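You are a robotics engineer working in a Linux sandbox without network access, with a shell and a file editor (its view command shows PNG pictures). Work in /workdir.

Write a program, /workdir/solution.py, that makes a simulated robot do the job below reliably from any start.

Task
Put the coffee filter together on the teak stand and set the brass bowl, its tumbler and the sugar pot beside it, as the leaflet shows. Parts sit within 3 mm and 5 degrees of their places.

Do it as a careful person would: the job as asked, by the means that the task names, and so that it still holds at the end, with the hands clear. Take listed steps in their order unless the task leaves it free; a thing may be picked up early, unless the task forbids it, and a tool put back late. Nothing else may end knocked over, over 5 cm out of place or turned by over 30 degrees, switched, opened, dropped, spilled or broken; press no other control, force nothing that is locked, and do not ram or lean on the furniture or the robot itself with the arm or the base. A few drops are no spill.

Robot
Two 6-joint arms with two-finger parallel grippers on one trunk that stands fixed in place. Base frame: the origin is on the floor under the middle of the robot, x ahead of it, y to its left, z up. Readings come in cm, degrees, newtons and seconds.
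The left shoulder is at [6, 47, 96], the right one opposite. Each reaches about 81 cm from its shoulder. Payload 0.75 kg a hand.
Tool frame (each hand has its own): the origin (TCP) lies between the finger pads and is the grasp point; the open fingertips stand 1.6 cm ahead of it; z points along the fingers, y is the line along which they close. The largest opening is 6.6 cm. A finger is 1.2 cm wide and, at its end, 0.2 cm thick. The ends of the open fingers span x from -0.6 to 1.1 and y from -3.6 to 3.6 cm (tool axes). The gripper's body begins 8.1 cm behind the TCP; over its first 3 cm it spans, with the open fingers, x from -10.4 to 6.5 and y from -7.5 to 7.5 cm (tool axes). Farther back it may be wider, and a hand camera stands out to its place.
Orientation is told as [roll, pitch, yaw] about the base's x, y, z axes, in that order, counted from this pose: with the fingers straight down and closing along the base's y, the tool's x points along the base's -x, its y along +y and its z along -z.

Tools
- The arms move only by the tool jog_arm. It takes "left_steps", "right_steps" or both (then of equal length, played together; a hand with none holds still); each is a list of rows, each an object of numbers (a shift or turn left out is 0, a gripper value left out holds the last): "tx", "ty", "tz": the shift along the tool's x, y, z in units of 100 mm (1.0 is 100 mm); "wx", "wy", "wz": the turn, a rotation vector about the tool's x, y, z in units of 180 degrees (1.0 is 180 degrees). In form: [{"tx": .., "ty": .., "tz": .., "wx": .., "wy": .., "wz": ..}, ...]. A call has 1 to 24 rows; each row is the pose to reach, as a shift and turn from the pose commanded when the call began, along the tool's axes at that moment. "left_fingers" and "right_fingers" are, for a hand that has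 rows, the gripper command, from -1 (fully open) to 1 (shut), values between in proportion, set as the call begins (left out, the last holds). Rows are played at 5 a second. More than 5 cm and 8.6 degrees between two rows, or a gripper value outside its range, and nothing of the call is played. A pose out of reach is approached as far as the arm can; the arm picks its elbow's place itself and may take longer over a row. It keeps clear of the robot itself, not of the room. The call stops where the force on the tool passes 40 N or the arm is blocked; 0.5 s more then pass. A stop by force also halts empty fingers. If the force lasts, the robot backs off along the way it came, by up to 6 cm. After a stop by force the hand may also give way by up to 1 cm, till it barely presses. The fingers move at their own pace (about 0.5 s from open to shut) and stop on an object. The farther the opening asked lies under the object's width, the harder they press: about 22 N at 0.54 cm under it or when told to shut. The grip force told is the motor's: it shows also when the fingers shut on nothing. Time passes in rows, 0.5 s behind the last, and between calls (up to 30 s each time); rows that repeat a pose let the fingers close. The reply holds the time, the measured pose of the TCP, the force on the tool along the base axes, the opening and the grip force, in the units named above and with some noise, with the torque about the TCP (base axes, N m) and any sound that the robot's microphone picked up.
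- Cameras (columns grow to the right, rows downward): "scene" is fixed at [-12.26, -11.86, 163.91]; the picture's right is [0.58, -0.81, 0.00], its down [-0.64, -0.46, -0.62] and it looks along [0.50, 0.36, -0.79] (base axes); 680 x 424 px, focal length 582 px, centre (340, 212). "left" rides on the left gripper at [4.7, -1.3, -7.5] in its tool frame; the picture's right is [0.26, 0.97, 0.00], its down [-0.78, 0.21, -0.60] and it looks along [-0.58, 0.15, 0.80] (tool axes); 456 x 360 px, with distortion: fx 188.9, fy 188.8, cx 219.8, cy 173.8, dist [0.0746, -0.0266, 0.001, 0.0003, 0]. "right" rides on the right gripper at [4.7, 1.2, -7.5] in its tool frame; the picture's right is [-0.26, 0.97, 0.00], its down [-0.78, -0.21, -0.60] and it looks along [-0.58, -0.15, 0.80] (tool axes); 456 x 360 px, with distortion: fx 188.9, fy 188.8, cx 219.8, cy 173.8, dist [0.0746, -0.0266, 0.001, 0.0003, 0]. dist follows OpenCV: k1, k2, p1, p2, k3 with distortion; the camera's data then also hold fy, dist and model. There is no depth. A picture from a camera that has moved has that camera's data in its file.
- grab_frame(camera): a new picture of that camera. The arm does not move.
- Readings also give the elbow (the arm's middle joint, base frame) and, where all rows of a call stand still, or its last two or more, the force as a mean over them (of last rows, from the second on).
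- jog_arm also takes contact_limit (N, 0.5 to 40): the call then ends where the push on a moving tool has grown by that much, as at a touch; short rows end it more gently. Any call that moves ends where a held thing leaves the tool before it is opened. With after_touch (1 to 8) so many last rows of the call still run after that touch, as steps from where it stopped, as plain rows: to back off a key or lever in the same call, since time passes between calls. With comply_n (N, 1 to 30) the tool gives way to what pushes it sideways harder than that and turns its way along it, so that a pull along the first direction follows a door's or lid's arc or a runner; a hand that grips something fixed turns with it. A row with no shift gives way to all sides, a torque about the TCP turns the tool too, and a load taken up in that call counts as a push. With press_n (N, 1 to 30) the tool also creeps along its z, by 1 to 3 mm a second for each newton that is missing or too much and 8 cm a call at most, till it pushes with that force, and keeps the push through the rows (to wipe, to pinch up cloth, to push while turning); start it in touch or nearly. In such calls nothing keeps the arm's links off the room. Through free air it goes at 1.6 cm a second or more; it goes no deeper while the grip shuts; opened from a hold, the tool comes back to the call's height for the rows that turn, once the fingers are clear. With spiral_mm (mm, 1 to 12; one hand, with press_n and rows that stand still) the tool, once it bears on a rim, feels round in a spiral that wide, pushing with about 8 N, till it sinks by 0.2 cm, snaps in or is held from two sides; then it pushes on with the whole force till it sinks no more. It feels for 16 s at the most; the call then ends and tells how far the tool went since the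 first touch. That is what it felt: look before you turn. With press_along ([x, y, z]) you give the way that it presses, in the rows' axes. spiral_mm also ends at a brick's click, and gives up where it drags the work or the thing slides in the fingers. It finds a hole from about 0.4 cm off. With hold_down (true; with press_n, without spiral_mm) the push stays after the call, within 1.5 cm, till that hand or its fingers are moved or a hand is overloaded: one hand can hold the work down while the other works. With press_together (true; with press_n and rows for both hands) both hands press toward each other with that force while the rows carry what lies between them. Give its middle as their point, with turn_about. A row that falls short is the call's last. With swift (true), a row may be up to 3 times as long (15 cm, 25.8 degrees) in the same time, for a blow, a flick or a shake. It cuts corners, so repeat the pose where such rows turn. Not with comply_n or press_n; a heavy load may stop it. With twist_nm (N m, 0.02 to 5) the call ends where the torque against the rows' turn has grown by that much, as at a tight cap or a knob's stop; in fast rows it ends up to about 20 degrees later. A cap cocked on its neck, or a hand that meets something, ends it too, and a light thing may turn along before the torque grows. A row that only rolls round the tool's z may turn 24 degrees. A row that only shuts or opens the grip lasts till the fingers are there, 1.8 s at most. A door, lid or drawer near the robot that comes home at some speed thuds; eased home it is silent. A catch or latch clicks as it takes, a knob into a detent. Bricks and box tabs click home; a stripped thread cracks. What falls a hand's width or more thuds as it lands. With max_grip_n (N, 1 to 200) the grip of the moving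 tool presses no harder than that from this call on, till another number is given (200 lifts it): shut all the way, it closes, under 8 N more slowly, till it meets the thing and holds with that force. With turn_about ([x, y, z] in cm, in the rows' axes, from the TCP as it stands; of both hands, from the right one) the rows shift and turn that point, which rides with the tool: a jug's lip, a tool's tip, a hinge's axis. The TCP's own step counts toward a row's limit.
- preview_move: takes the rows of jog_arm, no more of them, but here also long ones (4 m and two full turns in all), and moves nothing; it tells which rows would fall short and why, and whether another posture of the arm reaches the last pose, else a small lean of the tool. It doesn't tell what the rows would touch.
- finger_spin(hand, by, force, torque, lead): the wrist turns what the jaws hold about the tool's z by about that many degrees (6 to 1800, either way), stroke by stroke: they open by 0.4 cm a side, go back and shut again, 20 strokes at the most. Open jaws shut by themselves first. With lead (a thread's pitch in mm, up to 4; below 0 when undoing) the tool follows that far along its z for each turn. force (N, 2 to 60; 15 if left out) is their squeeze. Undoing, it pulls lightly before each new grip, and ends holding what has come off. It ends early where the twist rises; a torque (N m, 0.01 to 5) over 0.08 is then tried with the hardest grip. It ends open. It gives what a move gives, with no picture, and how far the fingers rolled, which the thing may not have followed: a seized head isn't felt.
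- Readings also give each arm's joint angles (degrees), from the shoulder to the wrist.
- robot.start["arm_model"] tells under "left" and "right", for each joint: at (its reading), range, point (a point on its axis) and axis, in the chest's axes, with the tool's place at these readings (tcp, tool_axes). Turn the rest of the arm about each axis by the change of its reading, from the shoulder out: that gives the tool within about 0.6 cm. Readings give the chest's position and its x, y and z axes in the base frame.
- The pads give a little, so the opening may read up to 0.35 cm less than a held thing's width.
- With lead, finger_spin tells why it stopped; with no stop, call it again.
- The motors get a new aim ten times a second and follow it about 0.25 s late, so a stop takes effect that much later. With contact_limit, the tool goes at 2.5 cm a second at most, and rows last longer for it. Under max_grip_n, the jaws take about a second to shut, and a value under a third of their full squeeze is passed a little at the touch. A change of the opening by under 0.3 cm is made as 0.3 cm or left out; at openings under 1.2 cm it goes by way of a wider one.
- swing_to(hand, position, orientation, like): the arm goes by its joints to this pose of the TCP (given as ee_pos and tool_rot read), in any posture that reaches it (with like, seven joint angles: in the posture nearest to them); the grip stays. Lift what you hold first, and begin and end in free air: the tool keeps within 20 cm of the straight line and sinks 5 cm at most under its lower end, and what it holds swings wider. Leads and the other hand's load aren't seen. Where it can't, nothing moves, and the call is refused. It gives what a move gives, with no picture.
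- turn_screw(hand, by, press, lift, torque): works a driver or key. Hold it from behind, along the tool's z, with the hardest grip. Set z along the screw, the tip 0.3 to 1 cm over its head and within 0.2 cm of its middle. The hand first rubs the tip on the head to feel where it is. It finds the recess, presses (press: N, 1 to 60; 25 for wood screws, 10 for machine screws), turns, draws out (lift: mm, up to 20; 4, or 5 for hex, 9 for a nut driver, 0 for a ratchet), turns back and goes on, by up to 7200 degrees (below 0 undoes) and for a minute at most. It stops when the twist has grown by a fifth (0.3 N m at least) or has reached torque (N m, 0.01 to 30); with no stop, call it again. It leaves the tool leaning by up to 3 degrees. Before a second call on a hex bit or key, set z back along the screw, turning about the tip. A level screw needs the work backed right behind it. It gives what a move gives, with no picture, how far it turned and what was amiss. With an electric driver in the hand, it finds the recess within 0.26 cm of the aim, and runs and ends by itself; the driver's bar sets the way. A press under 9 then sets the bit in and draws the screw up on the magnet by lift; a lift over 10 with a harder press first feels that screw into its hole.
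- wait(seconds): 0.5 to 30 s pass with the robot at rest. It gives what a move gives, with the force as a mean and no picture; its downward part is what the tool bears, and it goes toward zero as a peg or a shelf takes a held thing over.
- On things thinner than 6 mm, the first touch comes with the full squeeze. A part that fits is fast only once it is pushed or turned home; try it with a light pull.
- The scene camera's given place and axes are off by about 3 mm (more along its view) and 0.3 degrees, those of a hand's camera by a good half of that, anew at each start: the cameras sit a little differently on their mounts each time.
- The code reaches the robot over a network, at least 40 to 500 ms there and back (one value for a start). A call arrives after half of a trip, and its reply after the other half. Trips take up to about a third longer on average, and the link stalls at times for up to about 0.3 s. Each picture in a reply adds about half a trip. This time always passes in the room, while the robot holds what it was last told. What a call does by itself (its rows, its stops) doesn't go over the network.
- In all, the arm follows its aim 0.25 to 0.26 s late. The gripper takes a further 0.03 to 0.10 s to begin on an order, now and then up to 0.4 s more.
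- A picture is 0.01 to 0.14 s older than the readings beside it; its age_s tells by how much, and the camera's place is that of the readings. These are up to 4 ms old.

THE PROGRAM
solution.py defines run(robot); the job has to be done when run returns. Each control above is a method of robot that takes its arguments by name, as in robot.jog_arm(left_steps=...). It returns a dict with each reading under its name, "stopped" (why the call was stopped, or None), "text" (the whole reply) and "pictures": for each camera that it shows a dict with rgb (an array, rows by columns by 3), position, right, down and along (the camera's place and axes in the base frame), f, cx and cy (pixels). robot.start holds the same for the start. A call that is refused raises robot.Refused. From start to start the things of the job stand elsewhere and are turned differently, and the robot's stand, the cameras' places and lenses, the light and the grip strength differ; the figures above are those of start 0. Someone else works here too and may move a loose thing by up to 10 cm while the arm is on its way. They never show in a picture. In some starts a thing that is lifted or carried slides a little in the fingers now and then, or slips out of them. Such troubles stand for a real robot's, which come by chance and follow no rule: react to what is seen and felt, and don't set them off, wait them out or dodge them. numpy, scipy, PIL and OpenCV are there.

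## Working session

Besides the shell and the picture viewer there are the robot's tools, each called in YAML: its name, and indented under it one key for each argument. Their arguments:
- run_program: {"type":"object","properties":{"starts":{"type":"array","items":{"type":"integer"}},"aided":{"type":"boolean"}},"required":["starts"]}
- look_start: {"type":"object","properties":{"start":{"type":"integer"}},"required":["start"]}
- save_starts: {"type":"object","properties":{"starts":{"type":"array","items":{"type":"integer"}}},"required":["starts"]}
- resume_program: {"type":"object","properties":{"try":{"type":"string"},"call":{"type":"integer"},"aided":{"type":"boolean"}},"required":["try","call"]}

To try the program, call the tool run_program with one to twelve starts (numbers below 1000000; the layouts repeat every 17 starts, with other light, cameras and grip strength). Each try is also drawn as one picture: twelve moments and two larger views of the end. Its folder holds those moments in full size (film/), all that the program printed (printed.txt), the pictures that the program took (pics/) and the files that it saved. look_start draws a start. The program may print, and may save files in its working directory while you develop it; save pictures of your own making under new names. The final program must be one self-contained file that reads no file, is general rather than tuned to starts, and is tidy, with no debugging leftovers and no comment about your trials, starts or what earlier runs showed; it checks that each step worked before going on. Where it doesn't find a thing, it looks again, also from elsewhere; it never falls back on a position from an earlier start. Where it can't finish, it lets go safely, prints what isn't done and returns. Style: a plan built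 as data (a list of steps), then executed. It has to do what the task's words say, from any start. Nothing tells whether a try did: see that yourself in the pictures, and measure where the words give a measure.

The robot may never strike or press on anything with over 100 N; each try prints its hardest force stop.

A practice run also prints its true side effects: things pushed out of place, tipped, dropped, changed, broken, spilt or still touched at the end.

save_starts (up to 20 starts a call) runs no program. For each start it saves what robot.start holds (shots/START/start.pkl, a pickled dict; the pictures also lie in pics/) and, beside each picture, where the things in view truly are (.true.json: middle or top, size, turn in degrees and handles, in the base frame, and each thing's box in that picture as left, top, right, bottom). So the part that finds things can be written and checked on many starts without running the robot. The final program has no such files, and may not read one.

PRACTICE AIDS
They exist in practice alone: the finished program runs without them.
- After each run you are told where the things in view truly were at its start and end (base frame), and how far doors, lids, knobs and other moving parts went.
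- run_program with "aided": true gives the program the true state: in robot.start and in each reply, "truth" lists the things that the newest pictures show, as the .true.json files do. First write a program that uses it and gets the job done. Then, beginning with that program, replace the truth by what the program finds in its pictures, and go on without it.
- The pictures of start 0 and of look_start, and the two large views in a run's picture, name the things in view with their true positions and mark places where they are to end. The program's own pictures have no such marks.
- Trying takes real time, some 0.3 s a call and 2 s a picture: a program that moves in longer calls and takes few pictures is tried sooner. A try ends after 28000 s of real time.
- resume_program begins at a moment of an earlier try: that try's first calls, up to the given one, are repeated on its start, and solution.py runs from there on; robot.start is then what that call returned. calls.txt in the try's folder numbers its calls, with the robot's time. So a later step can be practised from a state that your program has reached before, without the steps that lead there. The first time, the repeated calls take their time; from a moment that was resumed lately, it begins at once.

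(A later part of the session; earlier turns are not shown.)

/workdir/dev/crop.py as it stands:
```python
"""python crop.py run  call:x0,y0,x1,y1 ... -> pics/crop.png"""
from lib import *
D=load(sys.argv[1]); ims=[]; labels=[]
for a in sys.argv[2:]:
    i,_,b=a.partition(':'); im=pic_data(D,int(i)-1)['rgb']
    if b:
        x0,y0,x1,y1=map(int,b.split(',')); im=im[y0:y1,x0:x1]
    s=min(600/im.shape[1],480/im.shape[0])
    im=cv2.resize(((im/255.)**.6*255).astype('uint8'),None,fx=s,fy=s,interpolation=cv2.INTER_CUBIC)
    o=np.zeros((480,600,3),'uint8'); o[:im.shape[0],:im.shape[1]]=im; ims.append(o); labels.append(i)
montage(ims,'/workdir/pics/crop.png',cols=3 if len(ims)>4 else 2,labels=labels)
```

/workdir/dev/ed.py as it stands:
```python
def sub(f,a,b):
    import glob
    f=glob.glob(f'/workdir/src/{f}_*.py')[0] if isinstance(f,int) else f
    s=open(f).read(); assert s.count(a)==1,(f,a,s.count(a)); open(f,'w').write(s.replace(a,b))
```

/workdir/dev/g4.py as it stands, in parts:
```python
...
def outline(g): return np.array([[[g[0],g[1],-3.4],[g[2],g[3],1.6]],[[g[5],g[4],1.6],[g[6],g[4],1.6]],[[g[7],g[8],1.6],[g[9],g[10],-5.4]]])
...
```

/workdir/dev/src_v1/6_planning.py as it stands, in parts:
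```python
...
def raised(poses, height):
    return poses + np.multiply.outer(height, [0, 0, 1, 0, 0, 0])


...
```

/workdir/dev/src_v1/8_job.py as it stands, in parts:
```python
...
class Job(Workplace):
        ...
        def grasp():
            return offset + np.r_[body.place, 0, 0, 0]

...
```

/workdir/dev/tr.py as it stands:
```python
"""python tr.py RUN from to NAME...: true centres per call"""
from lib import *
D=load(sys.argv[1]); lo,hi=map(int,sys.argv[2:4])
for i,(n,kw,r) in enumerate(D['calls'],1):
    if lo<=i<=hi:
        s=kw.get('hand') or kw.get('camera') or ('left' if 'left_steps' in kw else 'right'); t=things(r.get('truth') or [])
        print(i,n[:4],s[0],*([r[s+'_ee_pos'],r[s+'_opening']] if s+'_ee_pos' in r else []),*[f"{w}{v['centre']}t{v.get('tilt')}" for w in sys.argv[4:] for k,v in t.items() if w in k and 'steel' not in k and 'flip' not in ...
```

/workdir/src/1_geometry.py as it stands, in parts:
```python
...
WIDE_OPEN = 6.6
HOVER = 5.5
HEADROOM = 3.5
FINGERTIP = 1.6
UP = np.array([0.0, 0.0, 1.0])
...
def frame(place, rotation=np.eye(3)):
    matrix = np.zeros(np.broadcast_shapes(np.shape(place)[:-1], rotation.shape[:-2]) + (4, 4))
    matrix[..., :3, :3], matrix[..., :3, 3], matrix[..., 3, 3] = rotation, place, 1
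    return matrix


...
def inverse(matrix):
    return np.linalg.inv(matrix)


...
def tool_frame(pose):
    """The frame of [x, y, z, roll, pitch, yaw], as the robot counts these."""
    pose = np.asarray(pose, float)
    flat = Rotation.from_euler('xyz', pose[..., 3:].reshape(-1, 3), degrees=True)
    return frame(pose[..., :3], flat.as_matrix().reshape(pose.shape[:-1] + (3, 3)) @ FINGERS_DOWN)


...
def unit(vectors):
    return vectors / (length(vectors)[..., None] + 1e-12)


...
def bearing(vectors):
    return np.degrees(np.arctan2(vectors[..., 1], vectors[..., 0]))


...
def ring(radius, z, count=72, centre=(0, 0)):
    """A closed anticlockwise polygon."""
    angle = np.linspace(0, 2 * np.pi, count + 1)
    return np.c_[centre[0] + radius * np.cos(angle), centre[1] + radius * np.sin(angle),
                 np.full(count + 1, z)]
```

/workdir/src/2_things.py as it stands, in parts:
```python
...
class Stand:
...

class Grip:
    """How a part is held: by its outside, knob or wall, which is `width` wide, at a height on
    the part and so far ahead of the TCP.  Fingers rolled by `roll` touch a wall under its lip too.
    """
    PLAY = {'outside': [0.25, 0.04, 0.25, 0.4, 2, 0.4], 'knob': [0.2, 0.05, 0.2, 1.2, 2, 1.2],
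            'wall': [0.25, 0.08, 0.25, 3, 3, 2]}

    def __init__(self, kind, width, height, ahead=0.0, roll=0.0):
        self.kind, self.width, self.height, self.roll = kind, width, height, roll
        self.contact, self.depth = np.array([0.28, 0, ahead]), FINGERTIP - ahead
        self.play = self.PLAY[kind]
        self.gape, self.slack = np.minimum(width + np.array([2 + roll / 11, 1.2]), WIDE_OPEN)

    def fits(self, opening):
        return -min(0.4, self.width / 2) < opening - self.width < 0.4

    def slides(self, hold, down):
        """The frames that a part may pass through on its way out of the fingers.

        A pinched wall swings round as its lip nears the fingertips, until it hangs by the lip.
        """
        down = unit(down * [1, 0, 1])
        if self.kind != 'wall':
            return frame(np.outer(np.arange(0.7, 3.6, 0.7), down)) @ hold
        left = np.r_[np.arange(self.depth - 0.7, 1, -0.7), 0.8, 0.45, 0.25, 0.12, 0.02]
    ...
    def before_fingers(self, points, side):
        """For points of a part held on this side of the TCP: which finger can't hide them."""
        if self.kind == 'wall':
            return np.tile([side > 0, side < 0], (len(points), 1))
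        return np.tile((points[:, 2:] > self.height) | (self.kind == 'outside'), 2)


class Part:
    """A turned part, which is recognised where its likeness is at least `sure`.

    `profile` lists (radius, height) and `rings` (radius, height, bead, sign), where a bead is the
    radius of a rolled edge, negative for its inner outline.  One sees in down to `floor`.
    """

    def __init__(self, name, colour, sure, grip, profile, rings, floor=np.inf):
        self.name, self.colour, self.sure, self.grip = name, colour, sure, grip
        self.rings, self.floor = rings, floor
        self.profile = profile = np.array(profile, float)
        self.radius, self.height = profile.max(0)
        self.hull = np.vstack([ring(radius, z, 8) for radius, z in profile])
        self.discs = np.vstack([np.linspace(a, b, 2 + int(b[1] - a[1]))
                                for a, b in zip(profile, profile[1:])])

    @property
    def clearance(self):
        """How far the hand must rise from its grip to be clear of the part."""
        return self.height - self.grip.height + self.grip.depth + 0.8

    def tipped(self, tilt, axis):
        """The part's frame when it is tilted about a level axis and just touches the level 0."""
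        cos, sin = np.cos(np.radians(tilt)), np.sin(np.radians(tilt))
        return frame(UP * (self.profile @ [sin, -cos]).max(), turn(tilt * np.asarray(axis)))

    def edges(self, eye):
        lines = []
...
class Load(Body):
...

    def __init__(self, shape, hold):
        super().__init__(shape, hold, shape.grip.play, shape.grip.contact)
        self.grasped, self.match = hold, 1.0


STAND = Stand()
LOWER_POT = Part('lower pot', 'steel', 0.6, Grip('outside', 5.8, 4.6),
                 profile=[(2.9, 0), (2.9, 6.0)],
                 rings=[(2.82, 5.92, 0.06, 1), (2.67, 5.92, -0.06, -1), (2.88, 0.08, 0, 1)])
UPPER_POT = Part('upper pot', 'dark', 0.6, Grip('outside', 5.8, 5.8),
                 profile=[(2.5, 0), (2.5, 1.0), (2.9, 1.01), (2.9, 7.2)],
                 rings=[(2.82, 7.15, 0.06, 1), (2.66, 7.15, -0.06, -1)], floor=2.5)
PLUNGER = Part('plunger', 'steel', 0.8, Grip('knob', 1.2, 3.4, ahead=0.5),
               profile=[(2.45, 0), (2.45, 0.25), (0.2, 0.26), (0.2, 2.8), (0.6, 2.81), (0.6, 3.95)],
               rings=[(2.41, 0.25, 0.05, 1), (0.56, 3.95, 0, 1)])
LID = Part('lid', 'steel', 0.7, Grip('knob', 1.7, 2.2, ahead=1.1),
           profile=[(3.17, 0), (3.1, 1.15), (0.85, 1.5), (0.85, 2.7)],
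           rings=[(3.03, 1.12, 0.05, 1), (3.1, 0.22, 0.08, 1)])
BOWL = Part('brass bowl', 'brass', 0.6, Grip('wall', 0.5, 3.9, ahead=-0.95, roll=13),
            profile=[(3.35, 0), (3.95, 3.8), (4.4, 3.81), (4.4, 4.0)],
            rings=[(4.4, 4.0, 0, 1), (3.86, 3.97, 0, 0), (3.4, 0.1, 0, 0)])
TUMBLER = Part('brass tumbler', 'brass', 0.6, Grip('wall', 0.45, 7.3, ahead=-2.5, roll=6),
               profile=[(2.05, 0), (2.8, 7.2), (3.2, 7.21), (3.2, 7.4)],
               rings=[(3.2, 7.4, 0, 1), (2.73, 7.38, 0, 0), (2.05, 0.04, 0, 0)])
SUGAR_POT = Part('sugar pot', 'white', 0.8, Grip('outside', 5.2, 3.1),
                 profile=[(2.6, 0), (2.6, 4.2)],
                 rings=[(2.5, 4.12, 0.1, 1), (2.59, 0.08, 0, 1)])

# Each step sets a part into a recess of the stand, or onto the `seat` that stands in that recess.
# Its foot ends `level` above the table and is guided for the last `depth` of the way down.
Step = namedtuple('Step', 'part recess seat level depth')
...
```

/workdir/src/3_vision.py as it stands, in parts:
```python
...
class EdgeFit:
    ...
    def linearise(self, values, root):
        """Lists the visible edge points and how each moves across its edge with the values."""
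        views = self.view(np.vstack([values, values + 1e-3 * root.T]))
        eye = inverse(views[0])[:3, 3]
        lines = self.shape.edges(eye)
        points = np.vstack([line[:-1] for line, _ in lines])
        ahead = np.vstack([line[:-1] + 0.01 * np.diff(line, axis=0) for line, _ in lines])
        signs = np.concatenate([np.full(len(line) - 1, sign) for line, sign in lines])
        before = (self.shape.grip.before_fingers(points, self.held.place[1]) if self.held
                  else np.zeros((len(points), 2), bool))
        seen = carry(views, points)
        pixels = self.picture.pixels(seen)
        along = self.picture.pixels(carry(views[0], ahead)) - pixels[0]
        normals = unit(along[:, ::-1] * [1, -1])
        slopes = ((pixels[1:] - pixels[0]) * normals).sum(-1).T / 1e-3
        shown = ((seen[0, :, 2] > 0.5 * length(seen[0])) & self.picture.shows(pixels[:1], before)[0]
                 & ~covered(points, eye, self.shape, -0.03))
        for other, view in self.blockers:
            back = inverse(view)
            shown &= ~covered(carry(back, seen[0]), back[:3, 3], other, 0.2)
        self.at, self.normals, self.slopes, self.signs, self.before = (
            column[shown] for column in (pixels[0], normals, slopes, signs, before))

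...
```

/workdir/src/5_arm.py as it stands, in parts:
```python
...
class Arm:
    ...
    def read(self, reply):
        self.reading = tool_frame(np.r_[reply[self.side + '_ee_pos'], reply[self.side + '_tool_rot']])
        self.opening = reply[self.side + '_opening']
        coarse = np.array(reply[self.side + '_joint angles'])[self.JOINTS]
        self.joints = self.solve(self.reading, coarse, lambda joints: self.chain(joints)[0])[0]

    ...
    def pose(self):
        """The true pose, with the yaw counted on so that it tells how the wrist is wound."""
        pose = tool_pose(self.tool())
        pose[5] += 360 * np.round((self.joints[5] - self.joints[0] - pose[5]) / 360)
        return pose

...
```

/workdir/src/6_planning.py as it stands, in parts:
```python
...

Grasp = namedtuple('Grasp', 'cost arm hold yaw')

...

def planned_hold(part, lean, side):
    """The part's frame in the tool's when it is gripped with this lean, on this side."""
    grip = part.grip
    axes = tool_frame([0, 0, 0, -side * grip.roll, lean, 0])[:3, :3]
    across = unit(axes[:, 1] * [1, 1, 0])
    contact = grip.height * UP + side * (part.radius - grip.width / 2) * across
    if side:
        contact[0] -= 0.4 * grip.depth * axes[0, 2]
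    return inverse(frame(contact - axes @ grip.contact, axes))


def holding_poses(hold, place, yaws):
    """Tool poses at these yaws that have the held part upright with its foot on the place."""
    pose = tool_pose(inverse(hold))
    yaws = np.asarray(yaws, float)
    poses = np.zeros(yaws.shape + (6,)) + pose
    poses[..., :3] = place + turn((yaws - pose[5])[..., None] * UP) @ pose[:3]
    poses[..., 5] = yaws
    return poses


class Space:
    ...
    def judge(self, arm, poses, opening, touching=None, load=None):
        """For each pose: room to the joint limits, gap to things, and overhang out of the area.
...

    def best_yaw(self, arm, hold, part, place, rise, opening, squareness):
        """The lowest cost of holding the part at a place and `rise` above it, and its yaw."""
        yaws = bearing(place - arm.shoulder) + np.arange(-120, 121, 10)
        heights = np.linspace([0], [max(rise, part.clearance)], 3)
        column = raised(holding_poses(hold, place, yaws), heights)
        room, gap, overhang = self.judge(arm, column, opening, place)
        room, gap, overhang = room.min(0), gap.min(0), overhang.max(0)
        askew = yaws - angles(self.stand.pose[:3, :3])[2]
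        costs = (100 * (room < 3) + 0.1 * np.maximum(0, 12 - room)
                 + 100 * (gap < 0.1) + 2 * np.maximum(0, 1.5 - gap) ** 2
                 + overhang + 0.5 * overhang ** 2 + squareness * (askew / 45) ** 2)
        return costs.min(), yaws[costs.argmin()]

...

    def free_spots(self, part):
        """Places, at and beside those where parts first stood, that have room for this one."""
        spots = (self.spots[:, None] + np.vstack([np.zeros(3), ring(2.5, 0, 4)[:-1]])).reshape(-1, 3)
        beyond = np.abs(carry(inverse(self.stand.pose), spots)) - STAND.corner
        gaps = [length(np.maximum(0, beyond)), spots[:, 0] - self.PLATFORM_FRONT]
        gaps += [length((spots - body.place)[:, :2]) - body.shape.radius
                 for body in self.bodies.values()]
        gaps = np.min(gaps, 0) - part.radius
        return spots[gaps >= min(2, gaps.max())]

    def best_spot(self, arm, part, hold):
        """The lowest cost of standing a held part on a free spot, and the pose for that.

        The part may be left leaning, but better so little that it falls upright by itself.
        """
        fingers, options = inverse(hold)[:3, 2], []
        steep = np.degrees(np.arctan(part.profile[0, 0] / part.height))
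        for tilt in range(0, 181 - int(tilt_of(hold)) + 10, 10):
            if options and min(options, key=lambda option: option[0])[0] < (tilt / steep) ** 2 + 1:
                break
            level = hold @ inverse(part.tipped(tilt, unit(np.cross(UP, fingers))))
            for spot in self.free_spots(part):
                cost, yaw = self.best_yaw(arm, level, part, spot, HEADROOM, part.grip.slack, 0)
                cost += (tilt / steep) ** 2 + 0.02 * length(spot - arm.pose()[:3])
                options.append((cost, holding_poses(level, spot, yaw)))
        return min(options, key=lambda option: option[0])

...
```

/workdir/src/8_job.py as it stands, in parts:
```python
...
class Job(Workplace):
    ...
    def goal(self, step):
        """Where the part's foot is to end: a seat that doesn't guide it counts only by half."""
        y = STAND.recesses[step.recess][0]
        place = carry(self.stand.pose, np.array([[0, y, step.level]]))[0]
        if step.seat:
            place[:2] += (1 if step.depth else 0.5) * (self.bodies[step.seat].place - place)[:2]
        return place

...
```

```bash
cd /workdir/dev; export OMP_NUM_THREADS=1 OPENBLAS_NUM_THREADS=1; cat ../runs/018_start16/notes.txt | cut -c1-120 | head -24; python tr.py 018_start16 24 33 tumbler;  python tr.py 018_start16 56 68 tumbler; python crop.py 018_start16 31 47 63 84
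```

```text
17 survey 4 []
22 sight brass tumbler teak  0.77/84 brass 0.70/143 [42.09 -9.68 76.  ] 0.53
24 sight brass tumbler teak  0.73/77 brass 0.75/136 [42.11 -9.69 76.  ] 0.03
28 at grasp 0.09
31 load brass 0.53/75 teak  0.52/13 [ 41.88 -10.07  77.73] 2.42 [0.3  1.93 5.07] 0.4
36 sight brass tumbler teak  0.61/33 brass 0.69/113 [ 42.14 -10.03  76.04] 0.15
38 sight brass tumbler teak  0.75/152 brass 0.71/173 [ 41.94 -10.1   76.14] 0.23
40 sight brass tumbler teak  0.70/112 brass 0.68/156 [ 41.91 -10.13  76.16] 0.05
44 at grasp 0.08
47 load brass 0.49/69 teak  0.44/14 [ 42.01 -10.34  77.73] 2.22 [1.74 2.03 5.01] 0.53
52 sight brass tumbler teak  0.41/27 brass 0.70/127 [ 42.18 -10.66  76.11] 0.26
54 sight brass tumbler teak  0.60/121 brass 0.84/122 [ 42.14 -10.68  76.14] 0.05
57 sight brass tumbler teak  0.60/81 brass 0.82/147 [ 42.16 -10.66  76.1 ] 0.05
60 at grasp 0.05
63 load brass 0.36/66 teak  0.65/16 [ 42.23 -10.52  77.96] 0.16 [2.99 2.24 4.75] 0.78
67 sight brass tumbler teak  0.66/223 brass 0.22/126 [ 42.23 -10.52  77.96] 0.0
71 sight brass tumbler teak  0.63/237 brass 0.23/141 [ 42.23 -10.52  77.96] 0.0
75 sight brass bowl teak  0.68/41 brass 0.77/188 [ 55.84 -17.36  76.01] 0.16
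77 sight brass bowl teak  0.63/28 brass 0.74/171 [ 55.83 -17.4   76.02] 0.04
81 at grasp 0.1
84 load brass 0.53/109 teak  0.00/0 [ 55.53 -17.87  77.37] 1.24 [0.18 2.79 3.93] 0.5
89 sight brass bowl teak  0.64/29 brass 0.72/141 [ 55.61 -17.83  76.03] 0.09
91 sight brass bowl teak  0.61/55 brass 0.69/159 [ 55.6  -17.85  76.07] 0.05
94 sight brass bowl teak  0.56/47 brass 0.69/174 [ 55.63 -17.85  76.04] 0.05
24 grab r tumbler[42.1, -10.1, 79.7]t0
25 jog_ r [41.83, -12.59, 85.7] 3.0 tumbler[42.1, -10.1, 79.7]t0
26 jog_ r [41.85, -12.57, 85.58] 3.0 tumbler[42.1, -10.1, 79.7]t0
27 jog_ r [41.77, -12.7, 85.54] 3.0 tumbler[42.1, -10.1, 79.7]t0
28 jog_ r [41.71, -12.55, 80.74] 3.0 tumbler[42.1, -10.1, 79.7]t0
29 jog_ r [41.7, -12.56, 80.7] 0.4 tumbler[42.1, -10.5, 79.8]t2
30 jog_ r [41.57, -12.7, 82.36] 0.4 tumbler[41.9, -10.6, 81.4]t2
31 grab r tumbler[42.0, -10.6, 81.4]t2
32 jog_ r [41.6, -12.71, 81.4] 0.4 tumbler[42.0, -10.7, 80.4]t2
33 jog_ r [41.65, -12.69, 80.72] 0.4 tumbler[42.0, -10.6, 79.8]t2
56 jog_ r [41.55, -12.85, 86.63] 6.6 tumbler[42.2, -11.1, 79.7]t0
57 grab r tumbler[42.2, -11.1, 79.7]t0
58 jog_ r [41.5, -12.81, 86.59] 3.0 tumbler[42.2, -11.1, 79.7]t0
59 jog_ r [41.57, -12.8, 86.78] 3.0 tumbler[42.2, -11.1, 79.7]t0
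60 jog_ r [41.59, -12.73, 81.66] 3.0 tumbler[42.2, -11.1, 79.7]t0
61 jog_ r [41.69, -12.6, 81.81] 0.78 tumbler[42.0, -11.5, 79.8]t4
62 jog_ r [41.61, -12.7, 83.67] 0.78 tumbler[41.9, -11.6, 81.7]t4
63 grab r tumbler[41.9, -11.6, 81.7]t4
64 jog_ r [41.59, -12.66, 83.87] 1.65 tumbler[42.6, -11.7, 79.7]t0
65 jog_ r [39.38, -11.89, 88.85] 1.65 tumbler[41.2, -13.3, 79.7]t0
66 jog_ r [42.95, -12.41, 91.36] 6.6 tumbler[41.2, -13.3, 79.7]t0
67 grab r tumbler[41.2, -13.3, 79.7]t0
68 jog_ r [42.95, -12.44, 91.35] 6.6 tumbler[41.2, -13.3, 79.7]t0
```

View /workdir/pics/crop.png

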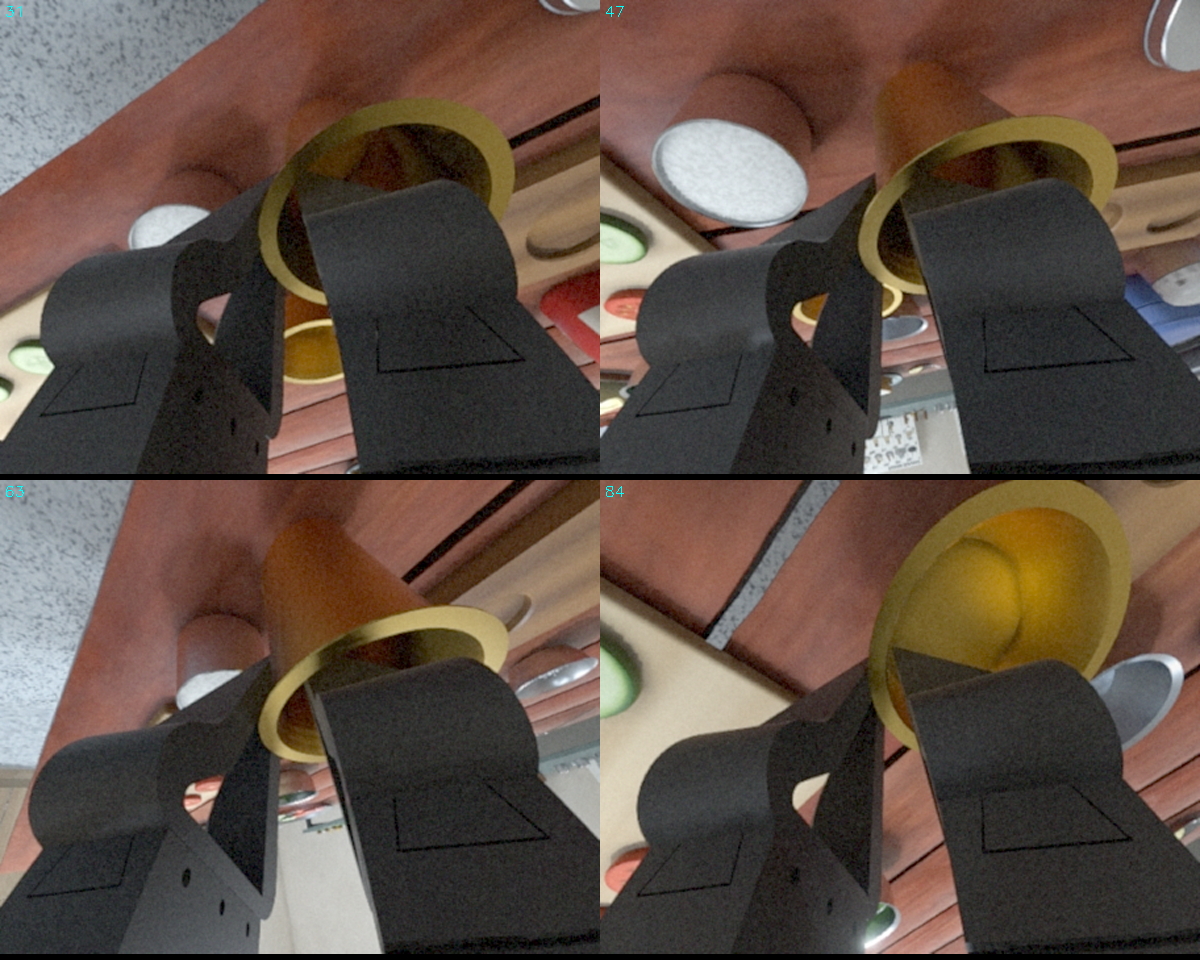

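```bash
cd /workdir/dev; python - <<'E'
from ed import sub
s=open('/workdir/src/2_things.py').read()
a=s.index("class Grip:"); b=s.index("    def fits(self")
s=s[:a]+'''class Grip:
    """How a part is held: by its outside, knob or wall, which is `width` wide, at a height on
    the part and `depth` behind the fingertips, the hand leaning by no more than `lean`.

    Fingers that are rolled by `roll` touch a wall under its lip too.
    """
    PLAY = {'outside': [0.25, 0.04, 0.25, 0.4, 2, 0.4], 'knob': [0.2, 0.05, 0.2, 1.2, 2, 1.2],
            'wall': [0.25, 0.15, 0.25, 3, 3, 2]}

    def __init__(self, kind, width, height, depth=FINGERTIP, roll=0, lean=40):
        self.kind, self.width, self.height = kind, width, height
        self.depth, self.roll, self.lean = depth, roll, lean
        self.contact, self.play = np.array([0.28, 0, FINGERTIP - depth]), self.PLAY[kind]
        lip = depth / 4 if kind == 'wall' else 0
        self.gape, self.slack = np.minimum(width + lip + np.array([2.0, 1.1]), WIDE_OPEN)

'''+s[b:]
a=s.index("class Part:"); b=s.index("    def tipped(")
s=s[:a]+'''class Part:
    """A turned part, which is recognised where its likeness is at least `sure`.

    `profile` lists (radius, height) and `rings` (radius, height, bead, sign), where a bead is the
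    radius of a rolled edge, negative for its inner outline.  One sees in down to `floor`.
    """

    def __init__(self, name, colour, sure, grips, profile, rings, floor=np.inf):
        self.name, self.colour, self.sure, self.grips = name, colour, sure, grips
        self.profile, self.rings, self.floor = np.array(profile, float), rings, floor
        self.radius, self.height = self.profile.max(0)
        self.hull = np.vstack([ring(radius, z, 8) for radius, z in profile])
        self.discs = np.vstack([np.linspace(low, high, 2 + int(high[1] - low[1]))
                                for low, high in zip(profile, profile[1:])])

    def clearance(self, grip):
        """How far the hand must rise from a grip to be clear of the part."""
        return self.height - grip.height + grip.depth + 0.8

'''+s[b:]
a=s.index("STAND = Stand()"); b=s.index("# Each step sets")
s=s[:a]+'''STAND = Stand()
LOWER_POT = Part('lower pot', 'steel', 0.6, [Grip('outside', 5.8, 4.6)],
                 profile=[(2.9, 0), (2.9, 6.0)],
                 rings=[(2.82, 5.92, 0.06, 1), (2.67, 5.92, -0.06, -1), (2.88, 0.08, 0, 1)])
UPPER_POT = Part('upper pot', 'dark', 0.6, [Grip('outside', 5.8, 5.8)],
                 profile=[(2.5, 0), (2.5, 1.0), (2.9, 1.01), (2.9, 7.2)],
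                 rings=[(2.82, 7.15, 0.06, 1), (2.66, 7.15, -0.06, -1)], floor=2.5)
PLUNGER = Part('plunger', 'steel', 0.8, [Grip('knob', 1.2, 3.4, depth=1.1)],
               profile=[(2.45, 0), (2.45, 0.25), (0.2, 0.26), (0.2, 2.8), (0.6, 2.81), (0.6, 3.95)],
               rings=[(2.41, 0.25, 0.05, 1), (0.56, 3.95, 0, 1)])
LID = Part('lid', 'steel', 0.7, [Grip('knob', 1.7, 2.2, depth=0.5)],
           profile=[(3.17, 0), (3.1, 1.15), (0.85, 1.5), (0.85, 2.7)],
           rings=[(3.03, 1.12, 0.05, 1), (3.1, 0.22, 0.08, 1)])
BOWL = Part('brass bowl', 'brass', 0.6, [Grip('wall', 0.55, 3.9, depth=2.55, roll=14, lean=30)],
            profile=[(3.35, 0), (3.95, 3.8), (4.4, 3.81), (4.4, 4.0)],
            rings=[(4.4, 4.0, 0, 1), (3.86, 3.97, 0, 0), (3.4, 0.1, 0, 0)])
TUMBLER = Part('brass tumbler', 'brass', 0.6, [Grip('wall', 0.5, 7.3, depth=3.6, roll=6, lean=15),
                                               Grip('wall', 0.55, 7.3, depth=2.1, roll=12)],
               profile=[(2.05, 0), (2.8, 7.2), (3.2, 7.21), (3.2, 7.4)],
               rings=[(3.2, 7.4, 0, 1), (2.73, 7.38, 0, 0), (2.05, 0.04, 0, 0)])
SUGAR_POT = Part('sugar pot', 'white', 0.8, [Grip('outside', 5.2, 3.1)],
                 profile=[(2.6, 0), (2.6, 4.2)],
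                 rings=[(2.5, 4.12, 0.1, 1), (2.59, 0.08, 0, 1)])

'''+s[b:]
open('/workdir/src/2_things.py','w').write(s)
sub(2,'''    def __init__(self, shape, hold):
        super().__init__(shape, hold, shape.grip.play, shape.grip.contact)
        self.grasped, self.match = hold, 1.0
''','''    def __init__(self, shape, grip, hold):
        super().__init__(shape, hold, grip.play, grip.contact)
        self.grip, self.grasped, self.match = grip, hold, 1.0
''')
sub(3,"self.shape.grip.before_fingers(","self.held.grip.before_fingers(")
sub(6,"'cost arm hold yaw'","'cost arm part grip hold yaw'")
s=open('/workdir/src/6_planning.py').read()
a=s.index("def planned_hold"); b=s.index("def holding_poses")
s=s[:a]+'''def planned_hold(part, grip, lean, side):
    """The part's frame in the tool's when it is gripped with this lean, on this side."""
    axes = tool_frame([0, 0, 0, -side * grip.roll, lean, 0])[:3, :3]
    contact = grip.height * UP
    if grip.kind == 'wall':
        lip = part.radius - grip.width / 2 - 0.11 * grip.depth
        contact += side * lip * unit(axes[:, 1] * [1, 1, 0]) - [0.4 * grip.depth * axes[0, 2], 0, 0]
    return inverse(frame(contact - axes @ grip.contact, axes))


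'''+s[b:]
a=s.index("    def best_yaw"); b=s.index("    def free_spots")
s=s[:a]+'''    def best_yaw(self, arm, hold, place, rise, opening, squareness):
        """The lowest cost of holding a part at a place and up to `rise` above it, and its yaw."""
        yaws = bearing(place - arm.shoulder) + np.arange(-120, 121, 10)
        column = raised(holding_poses(hold, place, yaws), np.linspace([0], [rise], 3))
        room, gap, overhang = self.judge(arm, column, opening, place)
        room, gap, overhang = room.min(0), gap.min(0), overhang.max(0)
        askew = yaws - bearing(self.stand.pose[:3, 0])
        costs = (100 * (room < 3) + 0.1 * np.maximum(0, 12 - room)
                 + 100 * (gap < 0.1) + 2 * np.maximum(0, 1.5 - gap) ** 2
                 + overhang + 0.5 * overhang ** 2 + squareness * (askew / 45) ** 2)
        return costs.min(), yaws[costs.argmin()]

    def best_grasp(self, arms, part, goal, rise):
        """The cheapest grasp that serves both where the part is and at its goal."""
        grasps, place = [], self.bodies[part].place
        for arm, (rank, grip) in itertools.product(arms, enumerate(part.grips)):
            sides = (-1, 1) if grip.kind == 'wall' else (0,)
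            for lean, side in itertools.product(range(10, -grip.lean - 1, -5), sides):
                hold = planned_hold(part, grip, lean, side)
                cost, yaw = self.best_yaw(arm, hold, place, HOVER, grip.gape, 0.1)
                if cost < 100:
                    cost += self.best_yaw(arm, hold, goal, rise, grip.slack, 0.5)[0]
                grasps.append(Grasp(cost + rank + (lean / 25) ** 2, arm, part, grip, hold, yaw))
        return min(grasps, key=lambda grasp: grasp.cost)

'''+s[b:]
open('/workdir/src/6_planning.py','w').write(s)
sub(6,"def best_spot(self, arm, part, hold):","def best_spot(self, arm, part, hold, opening):")
sub(6,"self.best_yaw(arm, level, part, spot, HEADROOM, part.grip.slack, 0)","self.best_yaw(arm, level, spot, HEADROOM, opening, 0)")
E
cat ../src/8_job.py | sed -n 1,215p
```

```text
# --------------------------------------------------------------------------------------- job

class Job(Workplace):
    """Carries out a plan, looking round anew and trying again after every setback."""
    SETBACKS = 6
    # Where a part is tried, from the middle of its seat, until it goes in.
    TRIALS = [np.zeros(3), np.zeros(3), *ring(0.15, 0, 4)[:-1]]

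    def __init__(self, robot, plan):
        super().__init__(robot)
        self.plan, self.lifted = plan, set()

    def goal(self, step):
        """Where the part's foot is to end: a seat that doesn't guide it counts only by half."""
        y = STAND.recesses[step.recess][0]
        place = carry(self.stand.pose, np.array([[0, y, step.level]]))[0]
        if step.seat:
            place[:2] += (1 if step.depth else 0.5) * (self.bodies[step.seat].place - place)[:2]
        return place

    def rise(self, step):
        """How far above its goal a part is first held, clear of its seat's rim."""
        rim = self.bodies[step.seat].place[2] + step.seat.height if step.seat else 0
        return max(rim - self.goal(step)[2], step.depth) + HEADROOM

    def fits_seat(self, step, pose):
        off = pose[:3, 3] - self.goal(step)
        if length(off) < 2: note('   off', off, tilt_of(pose))
        return (abs(off[2]) < max(0.28, 0.12 * step.depth) and tilt_of(pose) < 3.5
                and length(off[:2]) < (0.35 if step.depth else 0.17))

    def sight(self, arm, part):
        """Measures a part that should lie under the hand."""
        body = self.bodies[part]
        expected = body.place
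        fits = self.measure(arm, self.snap(arm), [part])
        note('sight', part.name, told(fits), body.place, length(body.place - expected))
        if fits[part].match < 0.42 or length(body.place - expected) > 1:
            raise Trouble(f'the {part.name} is not where it was')

    def approve(self, step):
        """Counts a part that was just sighted as seated if it is."""
        part, body = step.part, self.bodies[step.part]
        middle = body.place + part.rings[0][1] * (body.pose[:3, 2] - UP)
        if self.fits_seat(step, frame(middle, body.pose[:3, :3])):
            self.bodies[part] = Body(part, frame(np.r_[middle[:2], self.goal(step)[2]]), self.SEATED)
            self.seated.add(part)
        return part in self.seated

    def check_load(self, arm, step=None):
        """Measures how the part sits in the hand and, at a step's goal, where the hand is."""
        part = arm.held.shape
        if not part.grip.fits(arm.opening):
            raise Trouble(f'the {part.name} is not properly in the hand')
        fits = self.measure(arm, self.snap(arm), [step.seat] if step and step.seat else [])
        now = arm.tool() @ arm.held.pose
        note('load', told(fits), now[:3, 3], tilt_of(now), arm.held.place, arm.opening)
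        if fits[part].refuted:
            raise Trouble(f'the {part.name} is not seen in the hand')
        if step and fits[STAND].refuted:
            raise Trouble('the stand is not where it was')
        arm.held.match = min(arm.held.match, fits[part].match)
        return now

    def has_slid(self, arm):
        """Looks whether the load has slid in the fingers, and if so follows it."""
        load, grip, eye = arm.held, arm.held.shape.grip, inverse(arm.camera_on_tool(arm.errors))
        slides, before = grip.slides(load.grasped, -arm.tool()[2, :3]), load.pose
        if not arm.loaded:
            raise Trouble(f'the {load.shape.name} has slipped out')
        if arm.opening < grip.width / 2:
            load.pose = slides[-1]
        else:
            picture, best = self.snap(arm), 0.4
            for pose in (before, *slides):
                body = Load(load.shape, pose)
                fit = EdgeFit(picture, load.shape, lambda steps: eye @ body.moved(steps), held=body)
                step, _ = fit.solve(np.zeros(6), np.diag(body.spread) ** 2)
                note('   slide?', fit.match, fit.count, body.moved(step)[:3, 3], tilt_of(arm.tool() @ body.moved(step)))
                if fit.match > best:
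                    best, load.pose = fit.match + 0.03, body.moved(step)
                if pose is before and fit.match > 0.85 * load.match:
                    break
        return length(np.subtract(*carry(np.array([before, load.pose]), load.shape.hull))).max() > 0.7

    def bring(self, arm, choose):
        """Carries the load to the pose that `choose` tells, and chooses anew if it slides.

        What is pinched by its wall could swing down and drag, so it is looked at every few cm.
        """
        pace, rows = (1.5, 3) if arm.held.shape.grip.kind == 'wall' else (2.5, 23)
        for _ in range(4):
            way = spaced([arm.pose(), *self.space.route(arm, choose(), arm.opening)], pace)
            for leg in np.array_split(way, np.ceil(len(way) / rows)):
                arm.move(*leg)
                if self.has_slid(arm):
                    note('SLID')
                    break
            else:
                return
        raise Trouble(f'the {arm.held.shape.name} keeps sliding')

    def grasp_pose(self, part, grasp, height):
        body = self.bodies[part]
        foot = body.place + part.grip.height * (body.pose[:3, 2] - UP)
        return holding_poses(grasp.hold, foot + height * UP, grasp.yaw)

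    def reach_for(self, step):
        """Chooses a grasp and brings the open fingers just over the part, measuring it twice."""
        part = step.part
        if part not in self.bodies:
            raise Trouble(f'the {part.name} is not to be seen')
        grasp = self.space.best_grasp(self.arms, part, self.goal(step), self.rise(step))
        note('grasp', part.name, grasp.cost, grasp.arm.side, self.grasp_pose(part, grasp, 0))
        if grasp.cost > 100:
            raise Trouble(f'no grasp serves for the {part.name}')
        self.go(grasp.arm, self.grasp_pose(part, grasp, HOVER), WIDE_OPEN)
        self.sight(grasp.arm, part)
        grasp.arm.settle(self.grasp_pose(part, grasp, part.clearance), 0.15, 2)
        self.sight(grasp.arm, part)
        return grasp

    def pick_up(self, part, grasp):
        arm, grip, target = grasp.arm, part.grip, self.grasp_pose(part, grasp, 0)
        arm.grip(grip.gape)
        arm.settle(raised(target, part.clearance), 0.1, 2)
        miss = arm.settle(target, 0.12, 3)
        note('at grasp', miss)
        if miss > 0.5:
            raise Trouble(f'the fingers did not get round the {part.name}')
        arm.grip(0)
        if not grip.fits(arm.opening):
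            raise Trouble(f'the fingers did not close on the {part.name}')
        hold = inverse(arm.tool()) @ tool_frame(target) @ grasp.hold
        hold[1, 3] = grasp.hold[1, 3]
        arm.held = Load(part, hold)
        del self.bodies[part]
        self.lifted.add(part)
        arm.move(raised(arm.pose(), 2.0), pace=1.0)
        self.check_load(arm)

    def put_down(self, arm, step):
        part, held, rise, yaw = step.part, arm.held, self.rise(step), 0

        def over(offset):
            return holding_poses(held.pose, self.goal(step) + offset, yaw)

        def approach():
            nonlocal yaw
            cost, yaw = self.space.best_yaw(arm, held.pose, part, self.goal(step), rise,
                                            part.grip.slack, 0.5)
            if cost > 100 or tilt_of(arm.tool() @ held.pose) > 15:
                raise Trouble(f'the {part.name} cannot be seated as it is held')
            return over(rise * UP)

        self.bring(arm, approach)
        self.check_load(arm, step)
        drift, start = np.zeros(3), step.depth + 0.35
        for trial in self.TRIALS:
            aim = trial * bool(step.depth) - drift
            arm.settle(over(aim + start * UP), 0.15, 2, held.place)
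            self.check_load(arm, step)
            miss = arm.settle(over(aim + start * UP), 0.06, 6, held.place)
            arm.lower(over(aim), start)
            now = self.check_load(arm, step)
            note('seat', miss, aim)
            if self.fits_seat(step, now):
                return
            drift = 0.5 * np.clip(now[:3, 3] - self.goal(step) - aim, -0.2, 0.2) * [1, 1, 0]
        raise Trouble(f'the {part.name} does not go into its seat')

    def let_go(self, arm, part):
        """Opens the fingers a little and draws them back, clear of the part."""
        if arm.loaded:
            self.bodies[part] = Body(part, frame((arm.tool() @ arm.held.pose)[:3, 3]), self.PERCHED)
        arm.grip(max(part.grip.slack, arm.opening))
        arm.held = None
        if arm.pose()[2] < TABLE + 20:
            back = -arm.tool()[:3, 2]
            arm.move(arm.pose() + np.r_[back, 0, 0, 0] * part.clearance / max(back[2], 0.6), pace=1.5)

    def place(self, step):
        """One step of the plan."""
        grasp = self.reach_for(step)
        if not self.approve(step):
            self.pick_up(step.part, grasp)
            self.put_down(grasp.arm, step)
            self.let_go(grasp.arm, step.part)
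            self.sight(grasp.arm, step.part)
            if not self.approve(step):
                raise Trouble(f'the {step.part.name} does not sit right')

    def view_goal(self, step):
        """A picture from straight over a step's goal, and the arm that took it."""
        goal, arm = self.goal(step), self.working or self.arms[0]
        if length((goal - arm.shoulder)[:2]) > 66:
            arm = min(self.arms, key=lambda arm: length(goal - arm.shoulder))
        picture = self.view(arm, goal + step.part.height * UP, 25)
        self.locate(arm, picture)
        return arm, picture

    def found_at_goal(self, step):
        """Looks for a part at its goal, seated or not."""
        part, (arm, picture) = step.part, self.view_goal(step)
        near = length(TopView.grid - self.goal(step)[:2]) < 1.5
        scores = np.where(near, joint_likeness([picture], part, step.level), -1)
        note('inspect', part.name, arm.anchored, scores.max())
        if not arm.anchored or scores.max() < 0.75 * part.sure:
            return False
        cell = np.unravel_index(scores.argmax(), scores.shape)
        self.bodies[part] = Body(part, frame(TopView.points(step.level)[cell]), self.PERCHED)
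        return True

    def set_aside(self, arm):
        """Lowers the load onto a free spot, as upright as its hold allows."""
```

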